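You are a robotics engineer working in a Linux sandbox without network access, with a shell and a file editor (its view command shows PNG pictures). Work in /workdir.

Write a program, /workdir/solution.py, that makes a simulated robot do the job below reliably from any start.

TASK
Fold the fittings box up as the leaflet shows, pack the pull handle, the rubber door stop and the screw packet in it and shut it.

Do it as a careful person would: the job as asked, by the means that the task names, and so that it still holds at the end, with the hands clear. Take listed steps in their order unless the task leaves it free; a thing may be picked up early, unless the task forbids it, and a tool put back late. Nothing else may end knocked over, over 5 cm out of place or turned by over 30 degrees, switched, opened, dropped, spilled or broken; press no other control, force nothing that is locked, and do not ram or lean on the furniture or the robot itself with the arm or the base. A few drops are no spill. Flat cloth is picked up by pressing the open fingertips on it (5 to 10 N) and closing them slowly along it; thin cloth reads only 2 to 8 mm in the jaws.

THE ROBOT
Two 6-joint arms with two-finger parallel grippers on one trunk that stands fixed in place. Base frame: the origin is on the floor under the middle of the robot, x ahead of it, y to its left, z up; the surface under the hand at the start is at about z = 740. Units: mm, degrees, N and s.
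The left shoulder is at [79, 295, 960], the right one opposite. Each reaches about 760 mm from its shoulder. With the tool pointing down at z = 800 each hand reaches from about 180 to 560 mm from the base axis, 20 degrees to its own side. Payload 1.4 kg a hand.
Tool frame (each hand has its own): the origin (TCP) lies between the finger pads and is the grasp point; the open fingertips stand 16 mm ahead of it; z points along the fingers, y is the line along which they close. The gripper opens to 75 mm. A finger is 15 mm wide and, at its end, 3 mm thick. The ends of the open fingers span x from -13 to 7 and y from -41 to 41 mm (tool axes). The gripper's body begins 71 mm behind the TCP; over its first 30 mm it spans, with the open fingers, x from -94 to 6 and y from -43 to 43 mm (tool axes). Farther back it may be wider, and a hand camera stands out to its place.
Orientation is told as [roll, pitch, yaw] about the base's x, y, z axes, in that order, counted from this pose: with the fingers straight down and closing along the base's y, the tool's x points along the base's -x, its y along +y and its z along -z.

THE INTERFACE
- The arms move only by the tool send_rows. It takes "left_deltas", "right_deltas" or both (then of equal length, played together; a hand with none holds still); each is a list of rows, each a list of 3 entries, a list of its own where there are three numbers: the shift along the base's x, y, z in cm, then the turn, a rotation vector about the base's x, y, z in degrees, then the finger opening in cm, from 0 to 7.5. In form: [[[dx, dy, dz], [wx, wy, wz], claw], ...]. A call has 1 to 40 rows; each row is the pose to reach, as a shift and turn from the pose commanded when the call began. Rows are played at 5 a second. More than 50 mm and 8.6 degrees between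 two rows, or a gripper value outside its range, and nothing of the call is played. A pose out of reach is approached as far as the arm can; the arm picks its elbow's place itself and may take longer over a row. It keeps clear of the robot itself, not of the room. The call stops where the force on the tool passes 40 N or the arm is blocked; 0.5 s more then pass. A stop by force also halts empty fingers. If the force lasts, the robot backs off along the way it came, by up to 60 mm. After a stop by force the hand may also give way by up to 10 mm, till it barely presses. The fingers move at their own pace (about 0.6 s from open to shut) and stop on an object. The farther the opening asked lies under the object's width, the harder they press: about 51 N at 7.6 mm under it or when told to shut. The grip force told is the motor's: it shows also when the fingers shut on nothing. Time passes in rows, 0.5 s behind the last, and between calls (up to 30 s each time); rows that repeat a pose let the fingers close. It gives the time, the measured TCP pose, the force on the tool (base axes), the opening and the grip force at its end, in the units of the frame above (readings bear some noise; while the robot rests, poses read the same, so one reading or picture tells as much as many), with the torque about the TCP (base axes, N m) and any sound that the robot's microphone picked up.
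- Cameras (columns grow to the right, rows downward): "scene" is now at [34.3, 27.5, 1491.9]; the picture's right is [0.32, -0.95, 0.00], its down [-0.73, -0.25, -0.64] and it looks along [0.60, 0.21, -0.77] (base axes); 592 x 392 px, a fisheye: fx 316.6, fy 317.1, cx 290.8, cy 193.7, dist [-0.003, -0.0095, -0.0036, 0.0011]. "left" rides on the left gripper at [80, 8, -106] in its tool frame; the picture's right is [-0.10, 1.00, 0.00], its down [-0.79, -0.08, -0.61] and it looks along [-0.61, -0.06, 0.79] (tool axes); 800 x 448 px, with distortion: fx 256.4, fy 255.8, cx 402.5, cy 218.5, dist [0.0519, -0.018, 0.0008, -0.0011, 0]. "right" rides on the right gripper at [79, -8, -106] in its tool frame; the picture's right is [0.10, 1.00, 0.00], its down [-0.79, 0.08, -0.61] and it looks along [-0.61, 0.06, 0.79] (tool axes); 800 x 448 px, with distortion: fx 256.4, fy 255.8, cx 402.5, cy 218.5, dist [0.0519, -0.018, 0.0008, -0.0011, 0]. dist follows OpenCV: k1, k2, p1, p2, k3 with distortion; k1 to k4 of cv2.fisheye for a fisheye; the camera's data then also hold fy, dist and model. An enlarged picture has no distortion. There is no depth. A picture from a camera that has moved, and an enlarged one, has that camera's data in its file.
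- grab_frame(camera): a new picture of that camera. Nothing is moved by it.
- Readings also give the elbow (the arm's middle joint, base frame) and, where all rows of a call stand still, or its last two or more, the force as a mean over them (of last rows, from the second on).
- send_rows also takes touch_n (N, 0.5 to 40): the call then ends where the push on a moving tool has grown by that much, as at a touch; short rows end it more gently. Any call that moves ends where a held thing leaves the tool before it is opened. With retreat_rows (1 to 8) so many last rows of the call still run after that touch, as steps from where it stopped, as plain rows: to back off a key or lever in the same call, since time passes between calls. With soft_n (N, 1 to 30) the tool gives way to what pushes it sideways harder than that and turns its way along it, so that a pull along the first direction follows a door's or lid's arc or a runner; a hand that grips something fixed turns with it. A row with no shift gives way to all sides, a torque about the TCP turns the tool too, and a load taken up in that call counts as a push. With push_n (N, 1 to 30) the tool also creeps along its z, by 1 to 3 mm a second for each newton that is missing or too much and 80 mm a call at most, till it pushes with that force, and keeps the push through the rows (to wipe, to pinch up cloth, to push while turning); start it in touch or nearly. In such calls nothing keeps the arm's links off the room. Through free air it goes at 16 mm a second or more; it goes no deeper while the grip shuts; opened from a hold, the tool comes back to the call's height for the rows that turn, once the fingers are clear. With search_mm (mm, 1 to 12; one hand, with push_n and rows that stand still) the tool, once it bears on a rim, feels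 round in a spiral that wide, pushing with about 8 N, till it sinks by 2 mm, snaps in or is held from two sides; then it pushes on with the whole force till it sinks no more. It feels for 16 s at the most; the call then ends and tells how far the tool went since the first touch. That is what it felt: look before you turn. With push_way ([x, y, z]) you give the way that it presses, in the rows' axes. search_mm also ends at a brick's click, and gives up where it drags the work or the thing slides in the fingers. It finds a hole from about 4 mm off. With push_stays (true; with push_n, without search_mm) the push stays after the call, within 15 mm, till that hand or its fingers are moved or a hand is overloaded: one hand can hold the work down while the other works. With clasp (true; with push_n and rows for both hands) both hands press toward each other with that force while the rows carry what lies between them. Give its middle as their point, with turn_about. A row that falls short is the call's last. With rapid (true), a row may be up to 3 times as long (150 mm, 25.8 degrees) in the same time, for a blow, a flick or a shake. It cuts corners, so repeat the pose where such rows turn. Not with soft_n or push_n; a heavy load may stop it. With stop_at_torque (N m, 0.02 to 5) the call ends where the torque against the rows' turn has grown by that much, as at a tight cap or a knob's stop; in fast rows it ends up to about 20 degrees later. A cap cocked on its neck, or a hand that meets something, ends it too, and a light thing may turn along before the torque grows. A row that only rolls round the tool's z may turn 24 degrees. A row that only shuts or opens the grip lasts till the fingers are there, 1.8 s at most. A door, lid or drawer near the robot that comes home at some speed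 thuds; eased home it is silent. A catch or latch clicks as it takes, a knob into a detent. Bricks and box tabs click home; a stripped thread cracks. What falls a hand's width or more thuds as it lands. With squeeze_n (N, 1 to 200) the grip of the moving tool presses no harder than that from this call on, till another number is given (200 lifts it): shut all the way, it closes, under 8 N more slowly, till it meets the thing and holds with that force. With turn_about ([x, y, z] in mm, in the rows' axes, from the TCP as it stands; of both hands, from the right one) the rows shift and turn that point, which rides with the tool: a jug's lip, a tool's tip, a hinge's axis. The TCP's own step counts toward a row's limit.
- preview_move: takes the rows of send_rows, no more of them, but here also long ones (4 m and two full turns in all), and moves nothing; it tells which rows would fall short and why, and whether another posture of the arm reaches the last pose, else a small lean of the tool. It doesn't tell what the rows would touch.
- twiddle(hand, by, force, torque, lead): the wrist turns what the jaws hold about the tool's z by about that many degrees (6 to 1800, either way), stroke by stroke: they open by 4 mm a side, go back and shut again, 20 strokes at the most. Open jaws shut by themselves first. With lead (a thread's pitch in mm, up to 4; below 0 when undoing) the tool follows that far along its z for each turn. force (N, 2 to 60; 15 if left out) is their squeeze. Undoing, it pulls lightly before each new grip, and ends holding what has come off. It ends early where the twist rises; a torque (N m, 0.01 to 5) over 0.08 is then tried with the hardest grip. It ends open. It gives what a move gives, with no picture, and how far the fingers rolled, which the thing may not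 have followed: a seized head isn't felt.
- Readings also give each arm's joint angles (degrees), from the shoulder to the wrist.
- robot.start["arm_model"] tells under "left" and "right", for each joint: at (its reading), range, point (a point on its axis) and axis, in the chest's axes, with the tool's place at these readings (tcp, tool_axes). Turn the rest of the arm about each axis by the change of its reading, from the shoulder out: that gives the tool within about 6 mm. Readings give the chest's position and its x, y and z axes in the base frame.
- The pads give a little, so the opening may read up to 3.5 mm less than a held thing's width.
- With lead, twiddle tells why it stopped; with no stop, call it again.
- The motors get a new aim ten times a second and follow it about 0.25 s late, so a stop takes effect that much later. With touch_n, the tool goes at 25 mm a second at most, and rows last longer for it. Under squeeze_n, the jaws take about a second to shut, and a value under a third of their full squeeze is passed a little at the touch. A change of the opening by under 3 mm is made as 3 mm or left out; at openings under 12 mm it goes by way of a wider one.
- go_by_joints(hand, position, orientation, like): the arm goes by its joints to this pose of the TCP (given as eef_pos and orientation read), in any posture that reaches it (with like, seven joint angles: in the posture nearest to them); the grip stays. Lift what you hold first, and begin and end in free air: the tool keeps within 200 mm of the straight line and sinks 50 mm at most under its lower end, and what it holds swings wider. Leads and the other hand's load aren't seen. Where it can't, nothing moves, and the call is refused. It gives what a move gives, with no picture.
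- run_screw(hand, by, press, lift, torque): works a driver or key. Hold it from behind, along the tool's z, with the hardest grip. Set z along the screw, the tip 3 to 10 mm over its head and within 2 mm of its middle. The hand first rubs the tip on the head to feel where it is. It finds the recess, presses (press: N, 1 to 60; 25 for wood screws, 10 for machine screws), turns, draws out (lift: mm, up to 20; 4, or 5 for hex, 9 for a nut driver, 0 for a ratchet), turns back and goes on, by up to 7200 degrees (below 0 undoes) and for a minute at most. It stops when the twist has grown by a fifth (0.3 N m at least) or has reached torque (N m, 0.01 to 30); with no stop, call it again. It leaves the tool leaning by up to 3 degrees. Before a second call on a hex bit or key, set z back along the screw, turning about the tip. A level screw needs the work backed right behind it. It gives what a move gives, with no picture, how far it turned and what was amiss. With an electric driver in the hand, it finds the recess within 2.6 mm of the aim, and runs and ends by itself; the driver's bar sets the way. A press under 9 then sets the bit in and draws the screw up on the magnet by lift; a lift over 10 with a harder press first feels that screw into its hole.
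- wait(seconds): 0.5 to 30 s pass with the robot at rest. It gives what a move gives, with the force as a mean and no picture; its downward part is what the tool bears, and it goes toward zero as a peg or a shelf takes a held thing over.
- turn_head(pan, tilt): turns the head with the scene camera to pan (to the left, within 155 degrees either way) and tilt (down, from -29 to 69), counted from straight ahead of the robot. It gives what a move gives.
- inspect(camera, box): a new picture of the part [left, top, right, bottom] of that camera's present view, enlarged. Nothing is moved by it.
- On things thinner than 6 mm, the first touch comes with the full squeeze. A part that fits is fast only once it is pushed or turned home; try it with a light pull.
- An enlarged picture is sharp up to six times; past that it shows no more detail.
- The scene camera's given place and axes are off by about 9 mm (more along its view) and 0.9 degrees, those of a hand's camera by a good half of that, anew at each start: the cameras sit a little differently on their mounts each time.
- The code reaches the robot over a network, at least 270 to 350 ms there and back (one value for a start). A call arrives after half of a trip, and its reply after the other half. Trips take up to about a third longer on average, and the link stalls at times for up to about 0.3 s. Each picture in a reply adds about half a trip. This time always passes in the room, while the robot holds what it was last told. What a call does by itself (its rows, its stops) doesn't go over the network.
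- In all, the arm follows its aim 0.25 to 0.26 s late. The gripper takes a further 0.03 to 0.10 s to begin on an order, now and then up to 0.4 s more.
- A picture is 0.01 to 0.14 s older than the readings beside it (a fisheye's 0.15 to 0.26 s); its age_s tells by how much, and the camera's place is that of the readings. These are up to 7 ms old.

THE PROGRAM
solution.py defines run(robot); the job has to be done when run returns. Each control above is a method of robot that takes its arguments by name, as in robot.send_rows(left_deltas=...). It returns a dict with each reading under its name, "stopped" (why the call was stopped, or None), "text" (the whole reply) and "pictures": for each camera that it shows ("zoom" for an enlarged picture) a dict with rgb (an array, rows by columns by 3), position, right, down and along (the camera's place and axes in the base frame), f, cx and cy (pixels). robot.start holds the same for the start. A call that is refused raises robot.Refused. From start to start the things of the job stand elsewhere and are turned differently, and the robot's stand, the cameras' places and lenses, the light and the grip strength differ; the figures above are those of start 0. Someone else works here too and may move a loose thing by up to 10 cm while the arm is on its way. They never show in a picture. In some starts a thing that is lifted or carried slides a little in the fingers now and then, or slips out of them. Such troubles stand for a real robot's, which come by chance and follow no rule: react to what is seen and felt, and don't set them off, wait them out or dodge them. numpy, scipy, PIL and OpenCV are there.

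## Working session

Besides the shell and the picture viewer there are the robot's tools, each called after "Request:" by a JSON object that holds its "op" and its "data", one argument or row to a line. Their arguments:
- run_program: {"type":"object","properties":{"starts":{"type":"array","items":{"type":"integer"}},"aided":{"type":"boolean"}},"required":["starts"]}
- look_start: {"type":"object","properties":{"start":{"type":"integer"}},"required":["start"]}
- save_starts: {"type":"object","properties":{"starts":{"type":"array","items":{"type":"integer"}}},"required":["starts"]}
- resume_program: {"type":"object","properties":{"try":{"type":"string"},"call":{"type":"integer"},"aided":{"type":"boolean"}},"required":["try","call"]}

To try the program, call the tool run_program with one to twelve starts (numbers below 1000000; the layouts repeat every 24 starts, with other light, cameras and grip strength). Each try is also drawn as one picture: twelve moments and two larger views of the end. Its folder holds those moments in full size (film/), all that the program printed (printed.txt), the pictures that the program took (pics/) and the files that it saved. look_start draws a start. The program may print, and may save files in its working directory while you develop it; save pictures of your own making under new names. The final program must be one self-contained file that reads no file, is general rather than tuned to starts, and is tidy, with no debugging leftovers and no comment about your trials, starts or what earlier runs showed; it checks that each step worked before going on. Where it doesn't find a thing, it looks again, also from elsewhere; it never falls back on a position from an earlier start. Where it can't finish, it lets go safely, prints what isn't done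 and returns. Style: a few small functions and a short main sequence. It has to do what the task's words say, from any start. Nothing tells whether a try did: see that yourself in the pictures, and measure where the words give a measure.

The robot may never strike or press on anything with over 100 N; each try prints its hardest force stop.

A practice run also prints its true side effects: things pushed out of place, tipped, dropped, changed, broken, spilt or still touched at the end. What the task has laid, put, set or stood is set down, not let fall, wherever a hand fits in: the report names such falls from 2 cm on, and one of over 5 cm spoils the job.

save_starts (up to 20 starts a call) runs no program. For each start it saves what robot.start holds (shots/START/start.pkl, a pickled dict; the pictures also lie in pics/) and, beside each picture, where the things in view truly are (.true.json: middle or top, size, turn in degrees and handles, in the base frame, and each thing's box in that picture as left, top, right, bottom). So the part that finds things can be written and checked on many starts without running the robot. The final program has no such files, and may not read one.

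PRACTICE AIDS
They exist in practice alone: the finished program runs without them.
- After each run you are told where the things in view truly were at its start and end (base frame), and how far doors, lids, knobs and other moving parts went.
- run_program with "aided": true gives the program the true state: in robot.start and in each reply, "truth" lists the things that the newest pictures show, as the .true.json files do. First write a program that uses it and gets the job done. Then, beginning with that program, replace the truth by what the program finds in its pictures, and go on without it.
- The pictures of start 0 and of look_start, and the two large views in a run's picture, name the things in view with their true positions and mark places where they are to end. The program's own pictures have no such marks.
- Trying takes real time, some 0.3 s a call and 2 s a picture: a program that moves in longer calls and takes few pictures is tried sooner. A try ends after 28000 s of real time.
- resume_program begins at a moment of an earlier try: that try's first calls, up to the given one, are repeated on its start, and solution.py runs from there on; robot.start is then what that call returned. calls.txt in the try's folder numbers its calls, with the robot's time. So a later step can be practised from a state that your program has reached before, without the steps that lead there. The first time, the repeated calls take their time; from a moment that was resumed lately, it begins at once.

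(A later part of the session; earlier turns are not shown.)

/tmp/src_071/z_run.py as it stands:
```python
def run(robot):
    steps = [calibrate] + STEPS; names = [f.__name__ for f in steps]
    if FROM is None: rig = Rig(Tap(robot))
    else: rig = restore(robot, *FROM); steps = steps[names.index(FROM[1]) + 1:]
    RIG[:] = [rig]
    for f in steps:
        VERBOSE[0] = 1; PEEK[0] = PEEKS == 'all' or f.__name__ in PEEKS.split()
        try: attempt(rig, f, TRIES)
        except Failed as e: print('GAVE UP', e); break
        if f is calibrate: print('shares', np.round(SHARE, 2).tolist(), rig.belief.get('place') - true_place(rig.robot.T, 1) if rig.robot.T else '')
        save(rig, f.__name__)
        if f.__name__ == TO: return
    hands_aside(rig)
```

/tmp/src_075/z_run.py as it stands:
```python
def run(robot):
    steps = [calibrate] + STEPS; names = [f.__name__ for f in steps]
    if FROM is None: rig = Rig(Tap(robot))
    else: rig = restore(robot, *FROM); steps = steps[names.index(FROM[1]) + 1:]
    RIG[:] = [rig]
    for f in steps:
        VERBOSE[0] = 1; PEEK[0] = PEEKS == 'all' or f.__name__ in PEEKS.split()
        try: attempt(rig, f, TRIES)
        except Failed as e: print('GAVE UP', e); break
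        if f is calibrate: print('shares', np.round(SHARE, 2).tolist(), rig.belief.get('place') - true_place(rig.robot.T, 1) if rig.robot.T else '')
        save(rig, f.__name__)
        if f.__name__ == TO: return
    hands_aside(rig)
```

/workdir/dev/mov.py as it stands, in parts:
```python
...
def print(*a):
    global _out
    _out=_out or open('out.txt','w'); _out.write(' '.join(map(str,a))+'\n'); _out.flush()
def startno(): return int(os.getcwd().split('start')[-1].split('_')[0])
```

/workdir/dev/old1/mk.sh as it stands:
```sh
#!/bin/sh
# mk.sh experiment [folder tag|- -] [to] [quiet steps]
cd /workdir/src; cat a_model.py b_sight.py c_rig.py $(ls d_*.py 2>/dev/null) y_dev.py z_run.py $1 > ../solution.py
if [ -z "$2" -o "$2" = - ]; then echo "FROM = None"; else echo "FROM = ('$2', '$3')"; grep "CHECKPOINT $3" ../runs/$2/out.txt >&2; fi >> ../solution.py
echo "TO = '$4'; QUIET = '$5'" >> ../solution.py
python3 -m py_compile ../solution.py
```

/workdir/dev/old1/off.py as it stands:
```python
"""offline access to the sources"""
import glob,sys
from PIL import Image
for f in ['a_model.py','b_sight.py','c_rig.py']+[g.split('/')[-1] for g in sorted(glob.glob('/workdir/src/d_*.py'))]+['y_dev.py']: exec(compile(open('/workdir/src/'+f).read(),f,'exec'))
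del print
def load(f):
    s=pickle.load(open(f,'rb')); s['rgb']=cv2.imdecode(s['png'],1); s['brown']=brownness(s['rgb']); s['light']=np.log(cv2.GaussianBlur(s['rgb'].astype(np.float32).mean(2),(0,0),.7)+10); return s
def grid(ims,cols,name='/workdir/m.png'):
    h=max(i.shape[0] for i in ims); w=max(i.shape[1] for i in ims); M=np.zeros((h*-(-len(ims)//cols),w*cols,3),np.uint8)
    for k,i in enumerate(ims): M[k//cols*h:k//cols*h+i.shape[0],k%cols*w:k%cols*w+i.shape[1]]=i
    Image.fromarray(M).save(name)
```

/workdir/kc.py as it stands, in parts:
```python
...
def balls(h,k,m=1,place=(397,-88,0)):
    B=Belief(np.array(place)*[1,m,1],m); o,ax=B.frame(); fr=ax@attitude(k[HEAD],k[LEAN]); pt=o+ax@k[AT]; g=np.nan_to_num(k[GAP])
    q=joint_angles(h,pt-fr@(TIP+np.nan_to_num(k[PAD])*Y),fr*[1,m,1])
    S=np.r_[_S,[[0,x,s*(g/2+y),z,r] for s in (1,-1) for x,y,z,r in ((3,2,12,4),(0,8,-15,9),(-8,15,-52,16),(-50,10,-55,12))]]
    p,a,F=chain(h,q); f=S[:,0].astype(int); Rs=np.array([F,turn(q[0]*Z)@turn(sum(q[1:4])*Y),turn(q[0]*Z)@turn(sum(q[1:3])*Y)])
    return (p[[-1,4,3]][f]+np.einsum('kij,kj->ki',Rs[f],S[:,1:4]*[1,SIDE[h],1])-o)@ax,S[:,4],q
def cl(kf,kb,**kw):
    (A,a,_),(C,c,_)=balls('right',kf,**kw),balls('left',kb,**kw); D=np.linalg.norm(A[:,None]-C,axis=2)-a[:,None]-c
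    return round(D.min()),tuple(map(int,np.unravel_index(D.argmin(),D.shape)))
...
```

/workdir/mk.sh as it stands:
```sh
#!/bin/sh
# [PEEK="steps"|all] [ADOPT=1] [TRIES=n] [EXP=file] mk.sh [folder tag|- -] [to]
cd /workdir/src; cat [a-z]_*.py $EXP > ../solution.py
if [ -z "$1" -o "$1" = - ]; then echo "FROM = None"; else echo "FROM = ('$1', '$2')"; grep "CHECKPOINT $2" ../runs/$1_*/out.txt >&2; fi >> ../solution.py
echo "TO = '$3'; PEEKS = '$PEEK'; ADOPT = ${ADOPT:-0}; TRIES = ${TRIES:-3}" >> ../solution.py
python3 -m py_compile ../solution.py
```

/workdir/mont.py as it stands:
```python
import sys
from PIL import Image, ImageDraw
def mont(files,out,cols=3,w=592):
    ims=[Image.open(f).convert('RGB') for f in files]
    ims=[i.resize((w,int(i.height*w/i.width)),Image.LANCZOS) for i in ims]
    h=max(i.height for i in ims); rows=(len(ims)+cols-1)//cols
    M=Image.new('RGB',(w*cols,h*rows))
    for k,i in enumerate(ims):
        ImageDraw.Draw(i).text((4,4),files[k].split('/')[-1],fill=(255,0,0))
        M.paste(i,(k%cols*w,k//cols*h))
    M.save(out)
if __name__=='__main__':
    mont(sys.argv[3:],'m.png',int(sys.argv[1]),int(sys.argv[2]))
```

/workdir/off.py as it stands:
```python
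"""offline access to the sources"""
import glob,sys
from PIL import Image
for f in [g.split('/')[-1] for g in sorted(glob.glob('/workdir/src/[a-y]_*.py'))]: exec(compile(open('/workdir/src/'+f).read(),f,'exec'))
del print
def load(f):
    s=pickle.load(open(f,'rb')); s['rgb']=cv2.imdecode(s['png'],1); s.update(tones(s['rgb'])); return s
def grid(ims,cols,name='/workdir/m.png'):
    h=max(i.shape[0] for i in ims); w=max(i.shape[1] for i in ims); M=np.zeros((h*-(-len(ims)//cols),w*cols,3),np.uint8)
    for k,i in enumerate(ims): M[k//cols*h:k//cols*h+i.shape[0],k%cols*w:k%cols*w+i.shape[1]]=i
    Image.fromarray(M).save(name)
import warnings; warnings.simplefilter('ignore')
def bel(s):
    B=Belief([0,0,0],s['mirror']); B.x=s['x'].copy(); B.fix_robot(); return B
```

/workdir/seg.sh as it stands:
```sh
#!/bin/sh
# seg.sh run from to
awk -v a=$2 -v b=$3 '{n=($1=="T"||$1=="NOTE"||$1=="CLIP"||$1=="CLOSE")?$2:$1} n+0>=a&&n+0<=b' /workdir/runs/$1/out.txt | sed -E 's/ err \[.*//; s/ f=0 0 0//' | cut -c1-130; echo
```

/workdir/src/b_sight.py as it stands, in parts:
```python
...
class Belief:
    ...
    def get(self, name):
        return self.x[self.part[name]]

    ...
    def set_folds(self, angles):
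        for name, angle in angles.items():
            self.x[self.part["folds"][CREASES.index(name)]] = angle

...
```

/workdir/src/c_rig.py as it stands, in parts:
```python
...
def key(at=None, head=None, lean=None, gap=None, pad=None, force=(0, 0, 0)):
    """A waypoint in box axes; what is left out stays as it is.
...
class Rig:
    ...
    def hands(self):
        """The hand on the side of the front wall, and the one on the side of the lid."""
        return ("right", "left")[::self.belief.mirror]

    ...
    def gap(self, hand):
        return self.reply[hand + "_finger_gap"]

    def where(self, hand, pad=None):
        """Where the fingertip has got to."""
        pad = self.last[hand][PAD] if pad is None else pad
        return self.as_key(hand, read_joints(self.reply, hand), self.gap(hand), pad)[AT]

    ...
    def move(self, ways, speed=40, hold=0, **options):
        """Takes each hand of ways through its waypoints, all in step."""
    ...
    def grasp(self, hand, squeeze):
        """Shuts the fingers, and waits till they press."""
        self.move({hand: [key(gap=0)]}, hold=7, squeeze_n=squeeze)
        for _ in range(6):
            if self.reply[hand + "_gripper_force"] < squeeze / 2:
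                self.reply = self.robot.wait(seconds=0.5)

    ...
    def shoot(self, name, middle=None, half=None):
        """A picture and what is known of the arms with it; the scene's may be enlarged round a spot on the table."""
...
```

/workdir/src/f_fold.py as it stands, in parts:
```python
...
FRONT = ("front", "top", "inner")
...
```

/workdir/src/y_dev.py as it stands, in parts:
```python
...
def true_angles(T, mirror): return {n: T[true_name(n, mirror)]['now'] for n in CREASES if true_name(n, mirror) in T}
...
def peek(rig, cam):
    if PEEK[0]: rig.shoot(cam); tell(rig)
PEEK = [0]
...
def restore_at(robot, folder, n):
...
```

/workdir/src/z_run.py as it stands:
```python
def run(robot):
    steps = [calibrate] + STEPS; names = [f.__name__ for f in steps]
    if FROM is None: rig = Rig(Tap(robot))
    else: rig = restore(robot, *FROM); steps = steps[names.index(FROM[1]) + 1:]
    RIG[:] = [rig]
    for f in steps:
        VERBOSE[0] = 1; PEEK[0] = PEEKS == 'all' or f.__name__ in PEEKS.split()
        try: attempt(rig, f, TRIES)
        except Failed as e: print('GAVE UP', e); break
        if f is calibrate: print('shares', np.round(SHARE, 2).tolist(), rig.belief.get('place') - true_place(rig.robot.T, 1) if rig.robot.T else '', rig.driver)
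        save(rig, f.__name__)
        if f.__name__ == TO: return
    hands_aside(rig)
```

```bash
cd /workdir && cat > kc3.py <<'E'
from kc import *
for fu in (-10,5):
  f=key((fu,-78,17),180,(0,0),9,0)
  for u in (-50,-60):
    for hd in (180,170):
      print(fu,u,hd,[(l,cl(f,key((u,-78,52),hd,l,0,0)),balls('left',key((u,-78,52),hd,l,0,0))[2].round().astype(int).tolist()) for l in ((0,-55),(0,-62),(10,-58))])
E
python3 kc3.py; ./seg.sh 115_start303 206 216 | cut -c1-150;  ./seg.sh 115_start314 178 188 | cut -c1-150
```

```text
-10 -50 180 [((0, -55), (9, (26, 27)), [-43, 51, 96, -12, 36, -59]), ((0, -62), (12, (26, 27)), [-42, 53, 100, -26, 41, -63]), ((10, -58), (17, (26, 27)), [-45, 49, 107, -29, 29, -60])]
-10 -50 170 [((0, -55), (7, (18, 27)), [-44, 51, 95, -11, 36, -49]), ((0, -62), (10, (26, 27)), [-43, 53, 100, -24, 40, -53]), ((10, -58), (16, (18, 27)), [-46, 48, 106, -28, 29, -51])]
-10 -60 180 [((0, -55), (9, (26, 27)), [-44, 50, 99, -14, 36, -60]), ((0, -62), (12, (26, 27)), [-43, 52, 103, -27, 40, -63]), ((10, -58), (20, (26, 27)), [-46, 48, 109, -30, 29, -61])]
-10 -60 170 [((0, -55), (9, (18, 27)), [-45, 50, 98, -13, 36, -50]), ((0, -62), (12, (26, 27)), [-44, 52, 102, -26, 40, -54]), ((10, -58), (21, (18, 27)), [-47, 47, 108, -29, 28, -51])]
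5 -50 180 [((0, -55), (11, (26, 27)), [-43, 51, 96, -12, 36, -59]), ((0, -62), (14, (26, 27)), [-42, 53, 100, -26, 41, -63]), ((10, -58), (23, (26, 27)), [-45, 49, 107, -29, 29, -60])]
5 -50 170 [((0, -55), (11, (18, 27)), [-44, 51, 95, -11, 36, -49]), ((0, -62), (13, (26, 27)), [-43, 53, 100, -24, 40, -53]), ((10, -58), (23, (18, 27)), [-46, 48, 106, -28, 29, -51])]
5 -60 180 [((0, -55), (15, (26, 27)), [-44, 50, 99, -14, 36, -60]), ((0, -62), (18, (26, 27)), [-43, 52, 103, -27, 40, -63]), ((10, -58), (28, (26, 27)), [-46, 48, 109, -30, 29, -61])]
5 -60 170 [((0, -55), (16, (26, 27)), [-45, 50, 98, -13, 36, -50]), ((0, -62), (18, (26, 27)), [-44, 52, 102, -26, 40, -54]), ((10, -58), (29, (26, 23)), [-47, 47, 108, -29, 28, -51])]
   T 206 top=40 inner=11 y=79 | saw front=48(41) top=28(40) inner=12 fit 0.94
207 l at=-10 -132 66 o=180 0 0 d=-1 3 0 F=0 1 -3 g=66
208 l at=-10 -57 41 o=180 0 0 d=1 3 6 f=0 -2 -8 F=1 -2 -19 g=66
209 l at=-10 -43 61 o=180 0 0 d=1 -5 -2 f=0 0 -2 F=0 2 1 g=66
210 l at=-10 -49 31 o=180 0 0 d=1 0 -2 f=0 -2 -9 F=-1 -2 -9 g=66
211 l at=-10 -56 22 o=180 0 0 d=-2 -7 -11 f=0 -5 -4 F=0 -4 -1 g=66
212 l at=-10 -71 22 o=180 0 0 d=0 2 -7 f=0 -4 -2 F=-1 -3 2 g=8
213 l at=-10 -73 17 o=180 0 0 d=-2 -10 -2 F=6 5 -1 g=8
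214 l at=-10 -73 17 o=180 0 -14 d=-3 -16 -4 f=0 -8 -8 F=1 2 -6 g=16
215 r at=-28 15 3 o=180 0 -45 d=-2 5 -3 f=0 0 -22 F=4 -8 -28 g=0
216 l at=-13 -86 33 o=180 0 0 d=1 3 -7 F=0 -2 6 g=16

   T 178 top=39 inner=10 | saw front=48(41) top=28(39) inner=12 fit 0.96
179 l at=-10 -132 66 o=180 0 0 d=-1 1 -1 F=0 0 -2 g=66
180 l at=-10 -57 41 o=180 0 0 d=0 5 6 f=0 -2 -8 F=0 -3 -15 g=66
181 l at=-10 -43 61 o=180 0 0 d=1 -4 0 f=0 0 -2 F=1 3 1 g=66
182 l at=-10 -49 31 o=180 0 0 d=-2 0 -11 f=0 -2 -9 F=-1 -1 -5 g=66
183 l at=-10 -56 22 o=180 0 0 d=-3 -3 -9 f=0 -5 -4 F=0 -5 -2 g=66
184 l at=-10 -71 22 o=180 0 0 d=-1 4 -5 f=0 -4 -2 F=-2 -5 1 g=8
185 l at=-10 -73 17 o=180 0 0 d=-1 -8 0 F=4 5 -1 g=8
186 l at=-10 -73 17 o=180 0 -14 d=-3 -14 -1 f=0 -8 -8 F=0 1 -8 g=16
187 r at=-28 15 3 o=180 0 -45 d=-4 4 -7 f=0 0 -22 F=3 -4 -24 g=0
188 l at=-13 -84 33 o=180 0 0 d=1 0 1 F=0 -1 2 g=15
```

```bash
cd /workdir && cat > /tmp/exp.py <<'E'
def lock_tabs(rig):
    front, back = rig.hands()
    u, v, z = rig.where(front)
    rig.move({front: [key((u, v + 2, z), force=-4 * Z)]}, 12, hold=1, squeeze_n=20)
    peek(rig, front)
    rig.move({back: [key((-15, 55, 12)), key((-40, 20, 70)), key((-60, -40, 70), lean=(8, -58))]}, 25)
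    v = rig.where(front)[1]
    rig.move({back: [key((-60, v + 2, 68)), key((-60, v + 2, 56))]}, 14)
    peek(rig, back); peek(rig, front)
    for f in (8, 17, 26):
        rig.move({back: [key((-60, v + 2, 52), force=-f * Z)]}, 10, hold=1)
        peek(rig, back)
        if rig.clicked: break
    rig.move({back: [key(), key((-60, v + 2, 68)), key((-40, 20, 90))]}, 20)
def run(robot):
    rig = restore_at(robot, '115', {302: 153, 303: 213, 314: 185}[startno()]); front, back = rig.hands(); PEEK[0] = 1
    rig.belief.set_folds(dict(front=48, top=28, inner=12))
    lock_tabs(rig)
    rig.move({front: [key(), key(gap=36), key(lean=(0, 0))]}, 12)
    peek(rig, front)
E
EXP=/tmp/exp.py ./mk.sh
```

```text
(no output)
```

Request:
{"op": "resume_program", "data": {
  "try": "115_start302",
  "call": 153,
  "aided": true
}}

```text
start 302: the program ran to its end; ended at 437 s after 15 calls; force stops 0; side effects: fit box front is still touched; fit box inner is still touched; picture: runs/116_start302/film.png
truly, at the start (base frame, mm): fittings box middle [417.0, -16.0, 741.0], turned -23.0 degrees; pull handle middle [546.0, 355.0, 750.0], turned -17.0 degrees; fittings box inside top [418.0, -15.0, 743.0], turned -23.0 degrees; rubber door stop middle [388.0, 324.0, 750.0], turned 51.0 degrees; screw packet middle [551.0, -348.0, 750.0], turned 57.0 degrees; fittings box left front ear middle [262.0, -63.0, 741.0], turned to -0.0 degrees (shut 90.0, open 0.0); fittings box front wall middle [378.0, -110.0, 741.0], turned to -0.0 degrees (shut 90.0, open 0.0); fittings box wall top middle [368.0, -136.0, 741.0], turned to 0.0 degrees (shut 90.0, open 0.0); fittings box inner wall middle [357.0, -161.0, 741.0], turned to 0.0 degrees (shut 90.0, open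 0.0); fittings box left side middle [301.0, 32.0, 741.0], turned to 0.0 degrees (shut 90.0, open 0.0); electric cross screwdriver middle [484.0, 470.0, 899.0], turned -90.0 degrees; hanger screw middle [370.0, 503.0, 762.0], turned 0.0 degrees; hanger screw middle [370.0, 478.0, 762.0], turned 0.0 degrees; hanger screw middle [370.0, 528.0, 762.0], turned 0.0 degrees; hanger screw middle [370.0, 453.0, 762.0], turned 0.0 degrees; way bar (green end pushed in: it drives in; red: o middle [479.0, 470.0, 848.0], slid to 5.0 (shut -5.0, open 5.0)
truly, at the end (base frame, mm): fittings box middle [385.0, -115.0, 742.0], turned -3.0 degrees; fittings box inside top [385.0, -113.0, 743.0], turned -3.0 degrees; rubber door stop middle [388.0, 324.0, 750.0], turned 51.0 degrees; screw packet middle [551.0, -348.0, 750.0], turned 57.0 degrees; fittings box inner wall middle [382.0, -173.0, 776.0], turned to 84.1 degrees (shut 90.0, open 0.0); fittings box front wall middle [381.0, -193.0, 767.0], turned to 86.7 degrees (shut 90.0, open 0.0); fittings box wall top middle [381.0, -191.0, 793.0], turned to 59.5 degrees (shut 90.0, open 0.0); fittings box left back ear middle [314.0, -37.0, 767.0], turned to 88.1 degrees (shut 90.0, open 0.0); fittings box left side middle [283.0, -109.0, 766.0], turned to 87.8 degrees (shut 90.0, open 0.0); fittings box back wall middle [390.0, -14.0, 741.0], turned to 0.2 degrees (shut 90.0, open 0.0); fittings box right side middle [487.0, -120.0, 766.0], turned to 87.8 degrees (shut 90.0, open 0.0); fittings box right back ear middle [463.0, -45.0, 767.0], turned to 89.2 degrees (shut 90.0, open 0.0); fittings box lid middle [395.0, 82.0, 741.0], turned to 0.0 degrees (shut 90.0, open 0.0); fittings box left lid wing middle [279.0, 91.0, 742.0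], turned to 0.0 degrees (shut 90.0, open 0.0); fittings box right lid wing middle [511.0, 80.0, 742.0], turned to 0.0 degrees (shut 90.0, open 0.0); fittings box lid flap middle [399.0, 174.0, 742.0], turned to 0.0 degrees (shut 90.0, open 0.0)
truly, parts that move: fittings box left front ear turns from 90 (shut) to 0 (open) degrees: -0 at the start, -9.4 to 139.1 on the way, 89.3 at the end; fittings box front wall turns from 90 (shut) to 0 (open) degrees: -0 at the start, -0.1 to 90.4 on the way, 86.7 at the end; fittings box wall top turns from 90 (shut) to 0 (open) degrees: 0 at the start, -0.1 to 79.6 on the way, 59.5 at the end; fittings box inner wall turns from 90 (shut) to 0 (open) degrees: 0 at the start, 0 to 109.7 on the way, 84.1 at the end; fittings box left side turns from 90 (shut) to 0 (open) degrees: 0 at the start, 0 to 139.2 on the way, 87.8 at the end; way bar (green end pushed in: it drives in; red: o slides from -5 (shut) to 5 (open) mm: 5 at the start, 5 to 5 on the way, 5 at the end; electric cross screwdriver shaft turns from 0 (shut) to 360 (open) degrees: -0 at the start, -0 to -0 on the way, -0 at the end; fittings box left lid wing turns from 90 (shut) to 0 (open) degrees: 0 at the start, 0 to 0 on the way, 0 at the end
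```

```bash
cd /workdir; d=$(ls -d runs/* | tail -1); grep -v DRIVER $d/out.txt | cut -c1-200; python3 mont.py 2 700 $(ls $d/pics/*.png | head -6)
```

```text
154 r at=-12 -82 17 o=180 0 0 d=1 -3 -3 f=0 0 -4 F=-3 -2 0 g=9
   T 155 front=90 top=71 inner=109 fs=88 ffe=90 fbe=89 ns=88 nfe=90 nbe=88 x=386 y=-110 yaw=-3 
156 l at=-60 -40 70 o=180 8 -58 d=-2 0 0 f=0 0 0 F=0 -1 -1 g=0
157 l at=-60 -82 56 o=180 8 -58 d=-2 0 1 f=0 0 0 F=3 -4 -3 g=0
   T 158  
   T 159  
CLOSE 160 21 27 26 lock_tabs
160 l at=-60 -82 52 o=180 8 -58 d=-7 17 -44 f=0 0 -8 F=1 1 -3 g=0
   T 161  
CLOSE 162 21 27 26 lock_tabs
162 l at=-60 -82 52 o=180 8 -58 d=-9 19 -45 f=0 0 -17 F=-3 3 -3 g=0
   T 163  
CLOSE 164 21 27 26 lock_tabs
164 l at=-60 -82 52 o=180 8 -58 d=-9 20 -45 f=0 0 -26 F=-3 4 -3 g=0
   T 165  
CLOSE 166 21 27 26 lock_tabs
166 l at=-40 20 90 o=180 8 -58 d=0 -1 1 f=0 0 0 F=-2 3 2 g=0
167 r at=-13 -81 17 o=180 0 0 d=0 3 3 f=0 0 0 F=0 1 3 g=36
   T 168 front=87 top=60 inner=84 y=-115 
```

```bash
cd /workdir; d=runs/116_start302; ls $d/pics; python3 mont.py 2 700 $(ls $d/pics/*.png | head -4)
```

```text
194_right.json
194_right.png
197_left.json
197_left.png
198_right.json
198_right.png
200_left.json
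200_left.png
202_left.json
202_left.png
204_left.json
204_left.png
208_right.json
208_right.png
```

View /workdir/m.png

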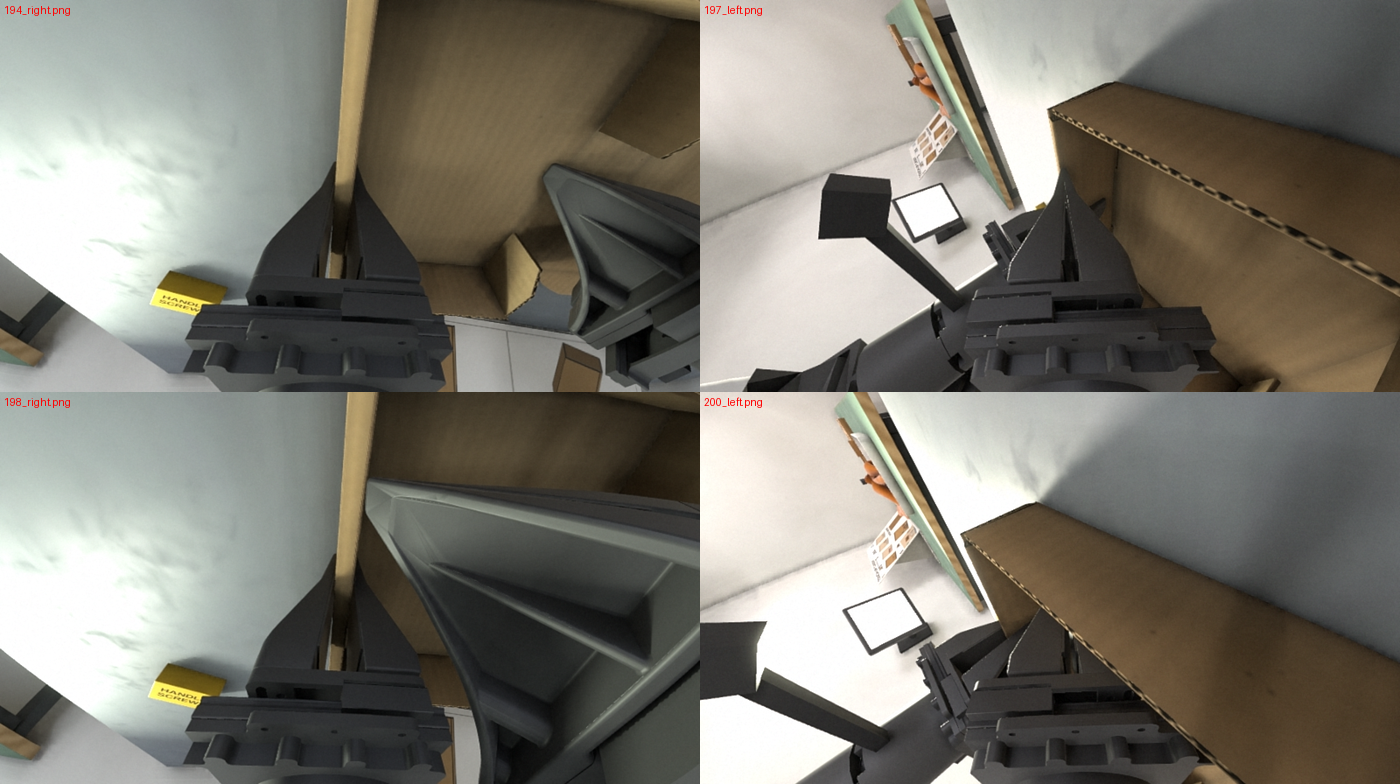

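```bash
cd /workdir && sed -i 's/v = rig.where(front)\[1\]/v = rig.where(front)[1] - 4/; s/key((-60, v + 2, 52), force=-f \* Z)/key((-60, v + 2, 52), force=(0, -f \/ 8, -f))/' /tmp/exp.py && EXP=/tmp/exp.py ./mk.sh
```

```text
(no output)
```

Request:
{"op": "resume_program", "data": {
  "try": "115_start302",
  "call": 153,
  "aided": true
}}

```text
start 302: the program ran to its end; ended at 437 s after 15 calls; force stops 0; side effects: fit box front is still touched; fit box inner is still touched; picture: runs/117_start302/film.png
truly, at the start (base frame, mm): fittings box middle [417.0, -16.0, 741.0], turned -23.0 degrees; pull handle middle [546.0, 355.0, 750.0], turned -17.0 degrees; fittings box inside top [418.0, -15.0, 743.0], turned -23.0 degrees; rubber door stop middle [388.0, 324.0, 750.0], turned 51.0 degrees; screw packet middle [551.0, -348.0, 750.0], turned 57.0 degrees; fittings box left front ear middle [262.0, -63.0, 741.0], turned to -0.0 degrees (shut 90.0, open 0.0); fittings box front wall middle [378.0, -110.0, 741.0], turned to -0.0 degrees (shut 90.0, open 0.0); fittings box wall top middle [368.0, -136.0, 741.0], turned to 0.0 degrees (shut 90.0, open 0.0); fittings box inner wall middle [357.0, -161.0, 741.0], turned to 0.0 degrees (shut 90.0, open 0.0); fittings box left side middle [301.0, 32.0, 741.0], turned to 0.0 degrees (shut 90.0, open 0.0); electric cross screwdriver middle [484.0, 470.0, 899.0], turned -90.0 degrees; hanger screw middle [370.0, 503.0, 762.0], turned 0.0 degrees; hanger screw middle [370.0, 478.0, 762.0], turned 0.0 degrees; hanger screw middle [370.0, 528.0, 762.0], turned 0.0 degrees; hanger screw middle [370.0, 453.0, 762.0], turned 0.0 degrees; way bar (green end pushed in: it drives in; red: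 o middle [479.0, 470.0, 848.0], slid to 5.0 (shut -5.0, open 5.0)
truly, at the end (base frame, mm): fittings box middle [385.0, -115.0, 742.0], turned -3.0 degrees; fittings box inside top [385.0, -113.0, 743.0], turned -3.0 degrees; rubber door stop middle [388.0, 324.0, 750.0], turned 51.0 degrees; screw packet middle [551.0, -348.0, 750.0], turned 57.0 degrees; fittings box inner wall middle [382.0, -173.0, 776.0], turned to 83.9 degrees (shut 90.0, open 0.0); fittings box front wall middle [381.0, -193.0, 766.0], turned to 86.7 degrees (shut 90.0, open 0.0); fittings box wall top middle [381.0, -191.0, 793.0], turned to 59.2 degrees (shut 90.0, open 0.0); fittings box left front ear middle [308.0, -184.0, 767.0], turned to 89.3 degrees (shut 90.0, open 0.0); fittings box left back ear middle [314.0, -37.0, 767.0], turned to 88.1 degrees (shut 90.0, open 0.0); fittings box left side middle [283.0, -109.0, 766.0], turned to 87.7 degrees (shut 90.0, open 0.0); fittings box back wall middle [391.0, -14.0, 741.0], turned to 0.1 degrees (shut 90.0, open 0.0); fittings box right side middle [488.0, -120.0, 766.0], turned to 87.7 degrees (shut 90.0, open 0.0); fittings box right back ear middle [464.0, -45.0, 767.0], turned to 89.2 degrees (shut 90.0, open 0.0); fittings box lid middle [396.0, 82.0, 741.0], turned to 0.0 degrees (shut 90.0, open 0.0); fittings box left lid wing middle [280.0, 91.0, 742.0], turned to 0.0 degrees (shut 90.0, open 0.0); fittings box right lid wing middle [511.0, 79.0, 742.0], turned to 0.0 degrees (shut 90.0, open 0.0)
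truly, parts that move: fittings box left front ear turns from 90 (shut) to 0 (open) degrees: -0 at the start, -0 to 89.9 on the way, 89.3 at the end; fittings box front wall turns from 90 (shut) to 0 (open) degrees: -0 at the start, -0 to 90.4 on the way, 86.7 at the end; fittings box wall top turns from 90 (shut) to 0 (open) degrees: 0 at the start, 0 to 71.3 on the way, 59.2 at the end; fittings box inner wall turns from 90 (shut) to 0 (open) degrees: 0 at the start, 0 to 109.6 on the way, 83.9 at the end; fittings box left side turns from 90 (shut) to 0 (open) degrees: 0 at the start, 0 to 88.4 on the way, 87.7 at the end; way bar (green end pushed in: it drives in; red: o slides from -5 (shut) to 5 (open) mm: 5 at the start, 5 to 5 on the way, 5 at the end; fittings box back wall turns from 90 (shut) to 0 (open) degrees: 1 at the start, 0 to 1 on the way, 0.1 at the end; fittings box left back ear turns from 90 (shut) to 0 (open) degrees: 88.2 at the start, 88.1 to 88.2 on the way, 88.1 at the end
```

```bash
cd /workdir; d=$(ls -d runs/* | tail -1); grep -v DRIVER $d/out.txt | cut -c1-200
```

```text
154 r at=-12 -82 17 o=180 0 0 d=1 -3 -3 f=0 0 -4 F=-4 -2 -1 g=9
   T 155 front=90 top=71 inner=109 fs=88 ffe=90 fbe=89 ns=88 nfe=90 nbe=88 x=386 y=-110 yaw=-3 
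156 l at=-60 -40 70 o=180 8 -58 d=-1 0 -1 f=0 0 0 F=-1 -1 -1 g=0
CLOSE 157 19 27 18 lock_tabs
157 l at=-60 -86 56 o=180 8 -58 d=-1 -2 4 f=0 0 0 F=3 -3 -3 g=0
   T 158  
   T 159  
CLOSE 160 17 27 26 lock_tabs
160 l at=-60 -86 52 o=180 8 -58 d=2 -4 3 f=0 -1 -8 F=3 -1 -10 g=0
   T 161  
CLOSE 162 17 27 26 lock_tabs
162 l at=-60 -86 52 o=180 8 -58 d=-2 -1 -2 f=0 -2 -17 F=-2 3 -13 g=0
   T 163  
CLOSE 164 17 27 26 lock_tabs
164 l at=-60 -86 52 o=180 8 -58 d=0 -3 1 f=0 -3 -26 F=0 3 -10 g=0
   T 165  
CLOSE 166 17 27 26 lock_tabs
166 l at=-40 20 90 o=180 8 -58 d=0 -1 2 f=0 0 0 F=-3 3 2 g=0
167 r at=-13 -81 17 o=180 0 0 d=1 4 3 f=0 0 0 F=-1 1 2 g=36
   T 168 front=87 top=59 inner=84 y=-115 
```

```bash
cd /workdir && cat > /tmp/exp.py <<'E'
def fine(rig, cam):
    rig.shoot(cam); A = true_angles(rig.robot.fresh, rig.belief.mirror); T = rig.robot.fresh.get('fittings box', {})
    print('   F', [A.get(n) for n in FRONT], T.get('centre'), T.get('tilt'), [rig.reply[h + '_gripper_force'] for h in rig.hands()], rig.gap(rig.hands()[0]))
def lock_tabs(rig):
    front, back = rig.hands()
    u, v, z = rig.where(front)
    fine(rig, front)
    rig.move({front: [key((u, v + 2, z), force=-4 * Z)]}, 12, hold=1, squeeze_n=20)
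    fine(rig, front)
    rig.move({back: [key((-15, 55, 12)), key((-40, 20, 70)), key((-60, -40, 70), lean=(8, -58))]}, 25)
    v = rig.where(front)[1] - 1
    rig.move({back: [key((-60, v, 68)), key((-60, v, 56))]}, 14)
    rig.move({back: [key((-60, v, 52), force=(0, -2, -17))]}, 10, hold=1)
    fine(rig, front)
    for s in (12, 8, 5, 3):
        rig.move({front: [key(force=-4 * Z)]}, 12, hold=4, squeeze_n=s)
        fine(rig, front)
        if rig.clicked: break
    rig.move({front: [key(gap=15)]}, 12, hold=4, squeeze_n=20)
    fine(rig, front)
    rig.move({back: [key(), key((-60, v + 2, 68)), key((-40, 20, 90))]}, 20)
def run(robot):
    rig = restore_at(robot, '115', {302: 153, 303: 213, 314: 185}[startno()]); front, back = rig.hands(); PEEK[0] = 1
    rig.belief.set_folds(dict(front=48, top=28, inner=12))
    lock_tabs(rig)
    rig.move({front: [key(), key(gap=36), key(lean=(0, 0))]}, 12)
    fine(rig, front)
E
EXP=/tmp/exp.py ./mk.sh
```

```text
(no output)
```

Request:
{"op": "resume_program", "data": {
  "try": "115_start302",
  "call": 153,
  "aided": true
}}

```text
start 302: the program ran to its end; ended at 445 s after 20 calls; force stops 0; side effects: none; picture: runs/118_start302/film.png
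truly, at the start (base frame, mm): fittings box middle [417.0, -16.0, 741.0], turned -23.0 degrees; pull handle middle [546.0, 355.0, 750.0], turned -17.0 degrees; fittings box inside top [418.0, -15.0, 743.0], turned -23.0 degrees; rubber door stop middle [388.0, 324.0, 750.0], turned 51.0 degrees; screw packet middle [551.0, -348.0, 750.0], turned 57.0 degrees; fittings box left front ear middle [262.0, -63.0, 741.0], turned to -0.0 degrees (shut 90.0, open 0.0); fittings box front wall middle [378.0, -110.0, 741.0], turned to -0.0 degrees (shut 90.0, open 0.0); fittings box wall top middle [368.0, -136.0, 741.0], turned to 0.0 degrees (shut 90.0, open 0.0); fittings box inner wall middle [357.0, -161.0, 741.0], turned to 0.0 degrees (shut 90.0, open 0.0); fittings box left side middle [301.0, 32.0, 741.0], turned to 0.0 degrees (shut 90.0, open 0.0); electric cross screwdriver middle [484.0, 470.0, 899.0], turned -90.0 degrees; hanger screw middle [370.0, 503.0, 762.0], turned 0.0 degrees; hanger screw middle [370.0, 478.0, 762.0], turned 0.0 degrees; hanger screw middle [370.0, 528.0, 762.0], turned 0.0 degrees; hanger screw middle [370.0, 453.0, 762.0], turned 0.0 degrees; way bar (green end pushed in: it drives in; red: o middle [479.0, 470.0, 848.0], slid to 5.0 (shut -5.0, open 5.0)
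truly, at the end (base frame, mm): fittings box middle [384.0, -106.0, 742.0], turned -4.0 degrees; fittings box inside top [384.0, -104.0, 743.0], turned -4.0 degrees; rubber door stop middle [388.0, 324.0, 750.0], turned 51.0 degrees; screw packet middle [551.0, -348.0, 750.0], turned 57.0 degrees; fittings box front wall middle [379.0, -182.0, 766.0], turned to 89.8 degrees (shut 90.0, open 0.0); fittings box inner wall middle [380.0, -175.0, 769.0], turned to 107.0 degrees (shut 90.0, open 0.0); fittings box wall top middle [380.0, -179.0, 792.0], turned to 71.7 degrees (shut 90.0, open 0.0); fittings box left front ear middle [307.0, -174.0, 767.0], turned to 89.6 degrees (shut 90.0, open 0.0); fittings box right front ear middle [452.0, -183.0, 767.0], turned to 89.6 degrees (shut 90.0, open 0.0); fittings box left back ear middle [314.0, -27.0, 767.0], turned to 88.2 degrees (shut 90.0, open 0.0); fittings box left side middle [282.0, -99.0, 766.0], turned to 88.4 degrees (shut 90.0, open 0.0); fittings box back wall middle [391.0, -4.0, 742.0], turned to -0.0 degrees (shut 90.0, open 0.0); fittings box right side middle [486.0, -112.0, 766.0], turned to 88.4 degrees (shut 90.0, open 0.0); fittings box right back ear middle [463.0, -37.0, 767.0], turned to 89.3 degrees (shut 90.0, open 0.0); fittings box lid middle [397.0, 91.0, 741.0], turned to -0.0 degrees (shut 90.0, open 0.0); fittings box left lid wing middle [282.0, 102.0, 742.0], turned to 0.0 degrees (shut 90.0, open 0.0)
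truly, parts that move: fittings box left front ear turns from 90 (shut) to 0 (open) degrees: -0 at the start, -0 to 89.9 on the way, 89.6 at the end; fittings box front wall turns from 90 (shut) to 0 (open) degrees: -0 at the start, -0 to 90.4 on the way, 89.8 at the end; fittings box wall top turns from 90 (shut) to 0 (open) degrees: 0 at the start, 0 to 71.7 on the way, 71.7 at the end; fittings box inner wall turns from 90 (shut) to 0 (open) degrees: 0 at the start, 0 to 109.3 on the way, 107 at the end; fittings box left side turns from 90 (shut) to 0 (open) degrees: 0 at the start, 0 to 88.4 on the way, 88.4 at the end; way bar (green end pushed in: it drives in; red: o slides from -5 (shut) to 5 (open) mm: 5 at the start, 5 to 5 on the way, 5 at the end; fittings box back wall turns from 90 (shut) to 0 (open) degrees: 1 at the start, -0.2 to 1 on the way, -0 at the end; fittings box left back ear turns from 90 (shut) to 0 (open) degrees: 88.2 at the start, 88.2 to 88.2 on the way, 88.2 at the end
```

```bash
cd /workdir; d=$(ls -d runs/* | tail -1); grep -v DRIVER $d/out.txt | cut -c1-200
```

```text
   F [90.4, 71.3, 108.9] [386.0, -110.0, 743.0] 1 [52.8, 40.2] 8.4
155 r at=-12 -82 17 o=180 0 0 d=1 -3 -3 f=0 0 -4 F=-5 -1 0 g=9
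   F [89.9, 71.2, 108.9] [386.0, -110.0, 741.0] 0 [23.5, 40.1] 8.8
157 l at=-60 -40 70 o=180 8 -58 d=-2 0 -1 f=0 0 0 F=0 -1 -2 g=0
CLOSE 158 19 27 18 lock_tabs
158 l at=-60 -85 56 o=180 8 -58 d=-1 -2 4 f=0 0 0 F=3 -3 -2 g=0
CLOSE 159 18 27 26 lock_tabs
159 l at=-60 -85 52 o=180 8 -58 d=1 -4 0 f=0 -2 -17 F=5 -5 -19 g=0
   F [89.9, 70.9, 109.3] [386.0, -110.0, 742.0] 0 [23.0, 41.0] 8.8
CLOSE 161 12 27 26 lock_tabs
161 r at=-13 -81 17 o=180 0 0 d=0 -3 -3 f=0 0 -4 F=4 3 -3 g=9
   F [89.9, 71.0, 109.1] [386.0, -110.0, 742.0] 0 [11.9, 40.6] 9.1
CLOSE 163 13 27 26 lock_tabs
163 r at=-12 -83 17 o=180 0 0 d=0 -2 -3 f=0 0 -4 F=3 4 0 g=9
   F [89.9, 71.0, 109.1] [386.0, -110.0, 742.0] 0 [11.8, 40.4] 9.1
CLOSE 165 13 27 26 lock_tabs
165 r at=-12 -83 17 o=180 0 0 d=0 -2 -2 f=0 0 -4 F=2 3 5 g=9
   F [89.9, 71.1, 109.0] [386.0, -110.0, 742.0] 0 [6.9, 40.5] 9.1
CLOSE 167 13 27 26 lock_tabs
167 r at=-12 -83 17 o=180 0 0 d=0 -2 -2 f=0 0 -4 F=2 2 6 g=9
   F [89.9, 71.1, 109.0] [386.0, -110.0, 742.0] 0 [6.5, 40.4] 9.1
CLOSE 169 11 27 26 lock_tabs
169 r at=-12 -83 17 o=180 0 0 d=1 -1 1 f=0 0 0 F=-4 3 4 g=15
   F [89.9, 71.6, 107.1] [386.0, -110.0, 742.0] 0 [0.0, 40.5] 15.0
CLOSE 171 14 27 26 lock_tabs
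171 l at=-40 20 90 o=180 8 -58 d=2 0 1 f=0 0 0 F=-3 2 3 g=0
172 r at=-12 -83 17 o=180 0 0 d=0 0 0 f=0 0 0 F=-1 -1 -2 g=36
   F [89.8, 71.7, 107.0] [384.0, -106.0, 742.0] 0 [0.0, 40.5] 36.0
```

```bash
cd /workdir && cat > /tmp/exp.py <<'E'
def fine(rig, cam):
    rig.shoot(cam); A = true_angles(rig.robot.fresh, rig.belief.mirror); T = rig.robot.fresh.get('fittings box', {})
    print('   F', [A.get(n) for n in FRONT], T.get('centre'), T.get('tilt'), [rig.reply[h + '_gripper_force'] for h in rig.hands()], rig.gap(rig.hands()[0]))
def run(robot):
    rig = restore_at(robot, '115', {302: 153, 303: 213, 314: 185}[startno()]); front, back = rig.hands(); PEEK[0] = 1
    rig.belief.set_folds(dict(front=48, top=28, inner=12))
    for rep in range(6):
        u, v, z = rig.where(front)
        if rep % 2:
            rig.move({front: [key((u, v + 2, 22), lean=(0, -12), force=(0, -2, -8))]}, 12, hold=3, squeeze_n=24)
            fine(rig, front)
            rig.move({front: [key(gap=22, force=(0, 0, -8))]}, 12, hold=2)
        else:
            rig.move({front: [key((u, v + 2, 22), force=(0, 0, -8))]}, 12, hold=3, squeeze_n=20)
            fine(rig, front)
            rig.move({front: [key(gap=15, force=(0, 0, -8))]}, 12, hold=2)
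        fine(rig, front)
        rig.move({front: [key(gap=36, lean=(0, 0))]}, 12)
        fine(rig, front)
        rig.move({front: [key((u, v + 2, 20))]}, 12)
        rig.grasp(front, 200)
        print('ROUND')
E
EXP=/tmp/exp.py ./mk.sh
```

```text
(no output)
```

Request:
{"op": "resume_program", "data": {
  "try": "115_start302",
  "call": 153,
  "aided": true
}}

```text
start 302: the program ran to its end; ended at 534 s after 84 calls; force stops 0; side effects: fit box is still touched; fit box front is still touched; fit box inner is still touched; picture: runs/119_start302/film.png
truly, at the start (base frame, mm): fittings box middle [417.0, -16.0, 741.0], turned -23.0 degrees; pull handle middle [546.0, 355.0, 750.0], turned -17.0 degrees; fittings box inside top [418.0, -15.0, 743.0], turned -23.0 degrees; rubber door stop middle [388.0, 324.0, 750.0], turned 51.0 degrees; screw packet middle [551.0, -348.0, 750.0], turned 57.0 degrees; fittings box left front ear middle [262.0, -63.0, 741.0], turned to -0.0 degrees (shut 90.0, open 0.0); fittings box front wall middle [378.0, -110.0, 741.0], turned to -0.0 degrees (shut 90.0, open 0.0); fittings box wall top middle [368.0, -136.0, 741.0], turned to 0.0 degrees (shut 90.0, open 0.0); fittings box inner wall middle [357.0, -161.0, 741.0], turned to 0.0 degrees (shut 90.0, open 0.0); fittings box left side middle [301.0, 32.0, 741.0], turned to 0.0 degrees (shut 90.0, open 0.0); electric cross screwdriver middle [484.0, 470.0, 899.0], turned -90.0 degrees; hanger screw middle [370.0, 503.0, 762.0], turned 0.0 degrees; hanger screw middle [370.0, 478.0, 762.0], turned 0.0 degrees; hanger screw middle [370.0, 528.0, 762.0], turned 0.0 degrees; hanger screw middle [370.0, 453.0, 762.0], turned 0.0 degrees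; way bar (green end pushed in: it drives in; red: o middle [479.0, 470.0, 848.0], slid to 5.0 (shut -5.0, open 5.0)
truly, at the end (base frame, mm): fittings box middle [387.0, -111.0, 741.0], turned -3.0 degrees; fittings box inside top [387.0, -109.0, 743.0], turned -3.0 degrees; screw packet middle [551.0, -348.0, 750.0], turned 57.0 degrees; fittings box inner wall middle [383.0, -181.0, 768.0], turned to 107.9 degrees (shut 90.0, open 0.0); fittings box front wall middle [383.0, -187.0, 766.0], turned to 90.0 degrees (shut 90.0, open 0.0); fittings box wall top middle [383.0, -184.0, 792.0], turned to 72.3 degrees (shut 90.0, open 0.0); fittings box back wall middle [392.0, -9.0, 742.0], turned to 0.0 degrees (shut 90.0, open 0.0); fittings box left back ear middle [316.0, -33.0, 767.0], turned to 88.1 degrees (shut 90.0, open 0.0); fittings box left front ear middle [310.0, -180.0, 767.0], turned to 89.6 degrees (shut 90.0, open 0.0); fittings box right front ear middle [456.0, -188.0, 767.0], turned to 89.6 degrees (shut 90.0, open 0.0); fittings box right back ear middle [465.0, -41.0, 767.0], turned to 89.3 degrees (shut 90.0, open 0.0); fittings box left side middle [285.0, -105.0, 766.0], turned to 88.5 degrees (shut 90.0, open 0.0); fittings box lid middle [398.0, 86.0, 742.0], turned to -0.0 degrees (shut 90.0, open 0.0); fittings box right side middle [489.0, -116.0, 766.0], turned to 88.4 degrees (shut 90.0, open 0.0); fittings box left lid wing middle [282.0, 96.0, 742.0], turned to 0.0 degrees (shut 90.0, open 0.0); fittings box right lid wing middle [513.0, 83.0, 742.0], turned to 0.0 degrees (shut 90.0, open 0.0)
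truly, parts that move: fittings box left front ear turns from 90 (shut) to 0 (open) degrees: -0 at the start, -0 to 90 on the way, 89.6 at the end; fittings box front wall turns from 90 (shut) to 0 (open) degrees: -0 at the start, -0 to 90.5 on the way, 90 at the end; fittings box wall top turns from 90 (shut) to 0 (open) degrees: 0 at the start, 0 to 73.5 on the way, 72.3 at the end; fittings box inner wall turns from 90 (shut) to 0 (open) degrees: 0 at the start, 0 to 111 on the way, 107.9 at the end; fittings box left side turns from 90 (shut) to 0 (open) degrees: 0 at the start, 0 to 88.5 on the way, 88.5 at the end; way bar (green end pushed in: it drives in; red: o slides from -5 (shut) to 5 (open) mm: 5 at the start, 5 to 5 on the way, 5 at the end; fittings box back wall turns from 90 (shut) to 0 (open) degrees: 1 at the start, 0 to 1 on the way, 0 at the end; fittings box left back ear turns from 90 (shut) to 0 (open) degrees: 88.2 at the start, 88.1 to 88.2 on the way, 88.1 at the end
```

```bash
cd /workdir; d=$(ls -d runs/* | tail -1); grep -v DRIVER $d/out.txt | cut -c1-200
```

```text
154 r at=-12 -82 22 o=180 0 0 d=1 -3 -8 f=0 0 -8 F=-5 -2 -1 g=9
   F [89.9, 71.2, 108.9] [386.0, -110.0, 741.0] 0 [23.5, 40.1] 8.8
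156 r at=-12 -82 22 o=180 0 0 d=0 -1 -8 f=0 0 -8 F=0 -1 0 g=15
   F [89.2, 68.2, 102.7] [386.0, -110.0, 742.0] 0 [1.9, 40.6] 15.0
158 r at=-12 -82 22 o=180 0 0 d=2 4 2 f=0 0 0 F=0 0 2 g=36
   F [86.5, 59.3, 83.4] [386.0, -110.0, 741.0] 0 [0.6, 40.2] 36.4
160 r at=-12 -82 20 o=180 0 0 d=3 5 3 f=0 0 0 F=-1 -1 -4 g=36
161 r at=-13 -80 20 o=180 0 0 d=3 -5 1 f=0 0 0 F=-2 -2 -7 g=8
ROUND
168 r at=-10 -83 22 o=180 0 -12 d=-1 -4 -1 f=0 -2 -8 F=3 5 -9 g=13
   F [90.5, 73.4, 106.8] [386.0, -110.0, 741.0] 0 [27.9, 41.2] 12.6
170 r at=-10 -83 22 o=180 0 -12 d=1 -2 -11 f=0 0 -8 F=0 2 1 g=23
   F [89.7, 72.6, 106.2] [386.0, -110.0, 741.0] 0 [0.9, 40.3] 22.8
172 r at=-10 -83 22 o=180 0 0 d=1 0 1 f=0 0 0 F=-4 -2 1 g=36
   F [89.7, 72.6, 106.2] [386.0, -110.0, 741.0] 0 [0.0, 40.4] 35.7
174 r at=-10 -83 20 o=180 0 0 d=-1 -1 1 f=0 0 0 F=0 0 -2 g=36
175 r at=-10 -83 20 o=180 0 0 d=-2 -1 -1 f=0 0 0 F=1 1 -6 g=8
ROUND
182 r at=-11 -83 22 o=180 0 0 d=0 -2 -3 f=0 0 -8 F=-6 0 -2 g=9
   F [90.0, 72.6, 107.6] [386.0, -110.0, 741.0] 0 [23.3, 40.4] 8.8
184 r at=-11 -83 22 o=180 0 0 d=-1 0 -4 f=0 0 -8 F=0 1 0 g=15
   F [89.1, 66.8, 103.0] [386.0, -110.0, 742.0] 0 [2.4, 41.3] 15.4
186 r at=-11 -83 22 o=180 0 0 d=0 3 2 f=0 0 0 F=0 -1 2 g=36
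   F [86.8, 58.6, 85.4] [386.0, -110.0, 741.0] 0 [0.4, 40.5] 36.4
188 r at=-11 -83 20 o=180 0 0 d=1 4 3 f=0 0 0 F=0 -1 -2 g=36
189 r at=-12 -81 20 o=180 0 0 d=2 -4 2 f=0 0 0 F=-1 -1 -7 g=8
ROUND
196 r at=-10 -83 22 o=180 0 -12 d=-1 -4 0 f=0 -2 -8 F=1 4 -8 g=12
   F [90.5, 73.5, 106.7] [386.0, -110.0, 741.0] 0 [27.2, 39.9] 12.2
198 r at=-10 -83 22 o=180 0 -12 d=-7 -3 -13 f=0 0 -8 F=1 2 -1 g=22
   F [89.7, 72.7, 106.1] [386.0, -110.0, 741.0] 0 [0.6, 40.7] 22.4
200 r at=-10 -83 22 o=180 0 0 d=0 -1 1 f=0 0 0 F=-4 -2 1 g=36
   F [89.7, 72.7, 106.1] [386.0, -110.0, 741.0] 0 [0.1, 40.3] 36.4
202 r at=-10 -83 20 o=180 0 0 d=2 0 1 f=0 0 0 F=4 2 -1 g=36
203 r at=-10 -84 20 o=180 0 0 d=-1 -2 -1 f=0 0 0 F=4 1 0 g=8
ROUND
210 r at=-11 -84 22 o=180 0 0 d=1 -1 -2 f=0 0 -8 F=-2 0 2 g=9
   F [90.0, 72.8, 107.4] [387.0, -110.0, 741.0] 0 [23.0, 41.1] 8.8
212 r at=-11 -84 22 o=180 0 0 d=1 2 -2 f=0 0 -8 F=-3 0 0 g=16
   F [89.1, 66.1, 102.7] [387.0, -110.0, 741.0] 0 [4.2, 40.7] 15.7
214 r at=-11 -84 22 o=180 0 0 d=2 2 3 f=0 0 0 F=-3 -1 2 g=36
   F [87.2, 59.9, 87.1] [387.0, -110.0, 741.0] 0 [0.9, 40.2] 35.7
216 r at=-11 -84 20 o=180 0 0 d=3 2 3 f=0 0 0 F=1 0 -4 g=36
217 r at=-11 -84 20 o=180 0 0 d=2 -2 1 f=0 0 0 F=0 -2 -5 g=8
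ROUND
224 r at=-9 -84 22 o=180 0 -12 d=0 -4 -1 f=0 -2 -8 F=2 5 -8 g=12
   F [90.5, 73.2, 107.0] [387.0, -111.0, 741.0] 0 [26.5, 40.4] 12.2
226 r at=-9 -84 22 o=180 0 -12 d=-5 -2 -12 f=0 0 -8 F=2 2 -1 g=22
   F [89.7, 72.4, 106.4] [387.0, -111.0, 741.0] 0 [0.1, 40.1] 22.4
228 r at=-9 -84 22 o=180 0 0 d=1 -1 1 f=0 0 0 F=-5 -2 2 g=36
   F [89.7, 72.4, 106.4] [387.0, -111.0, 741.0] 0 [0.0, 40.4] 36.4
230 r at=-9 -84 20 o=180 0 0 d=-1 -1 0 f=0 0 0 F=0 0 -2 g=36
231 r at=-9 -84 20 o=180 0 0 d=-2 -1 -1 f=0 0 0 F=5 2 -1 g=8
ROUND
```

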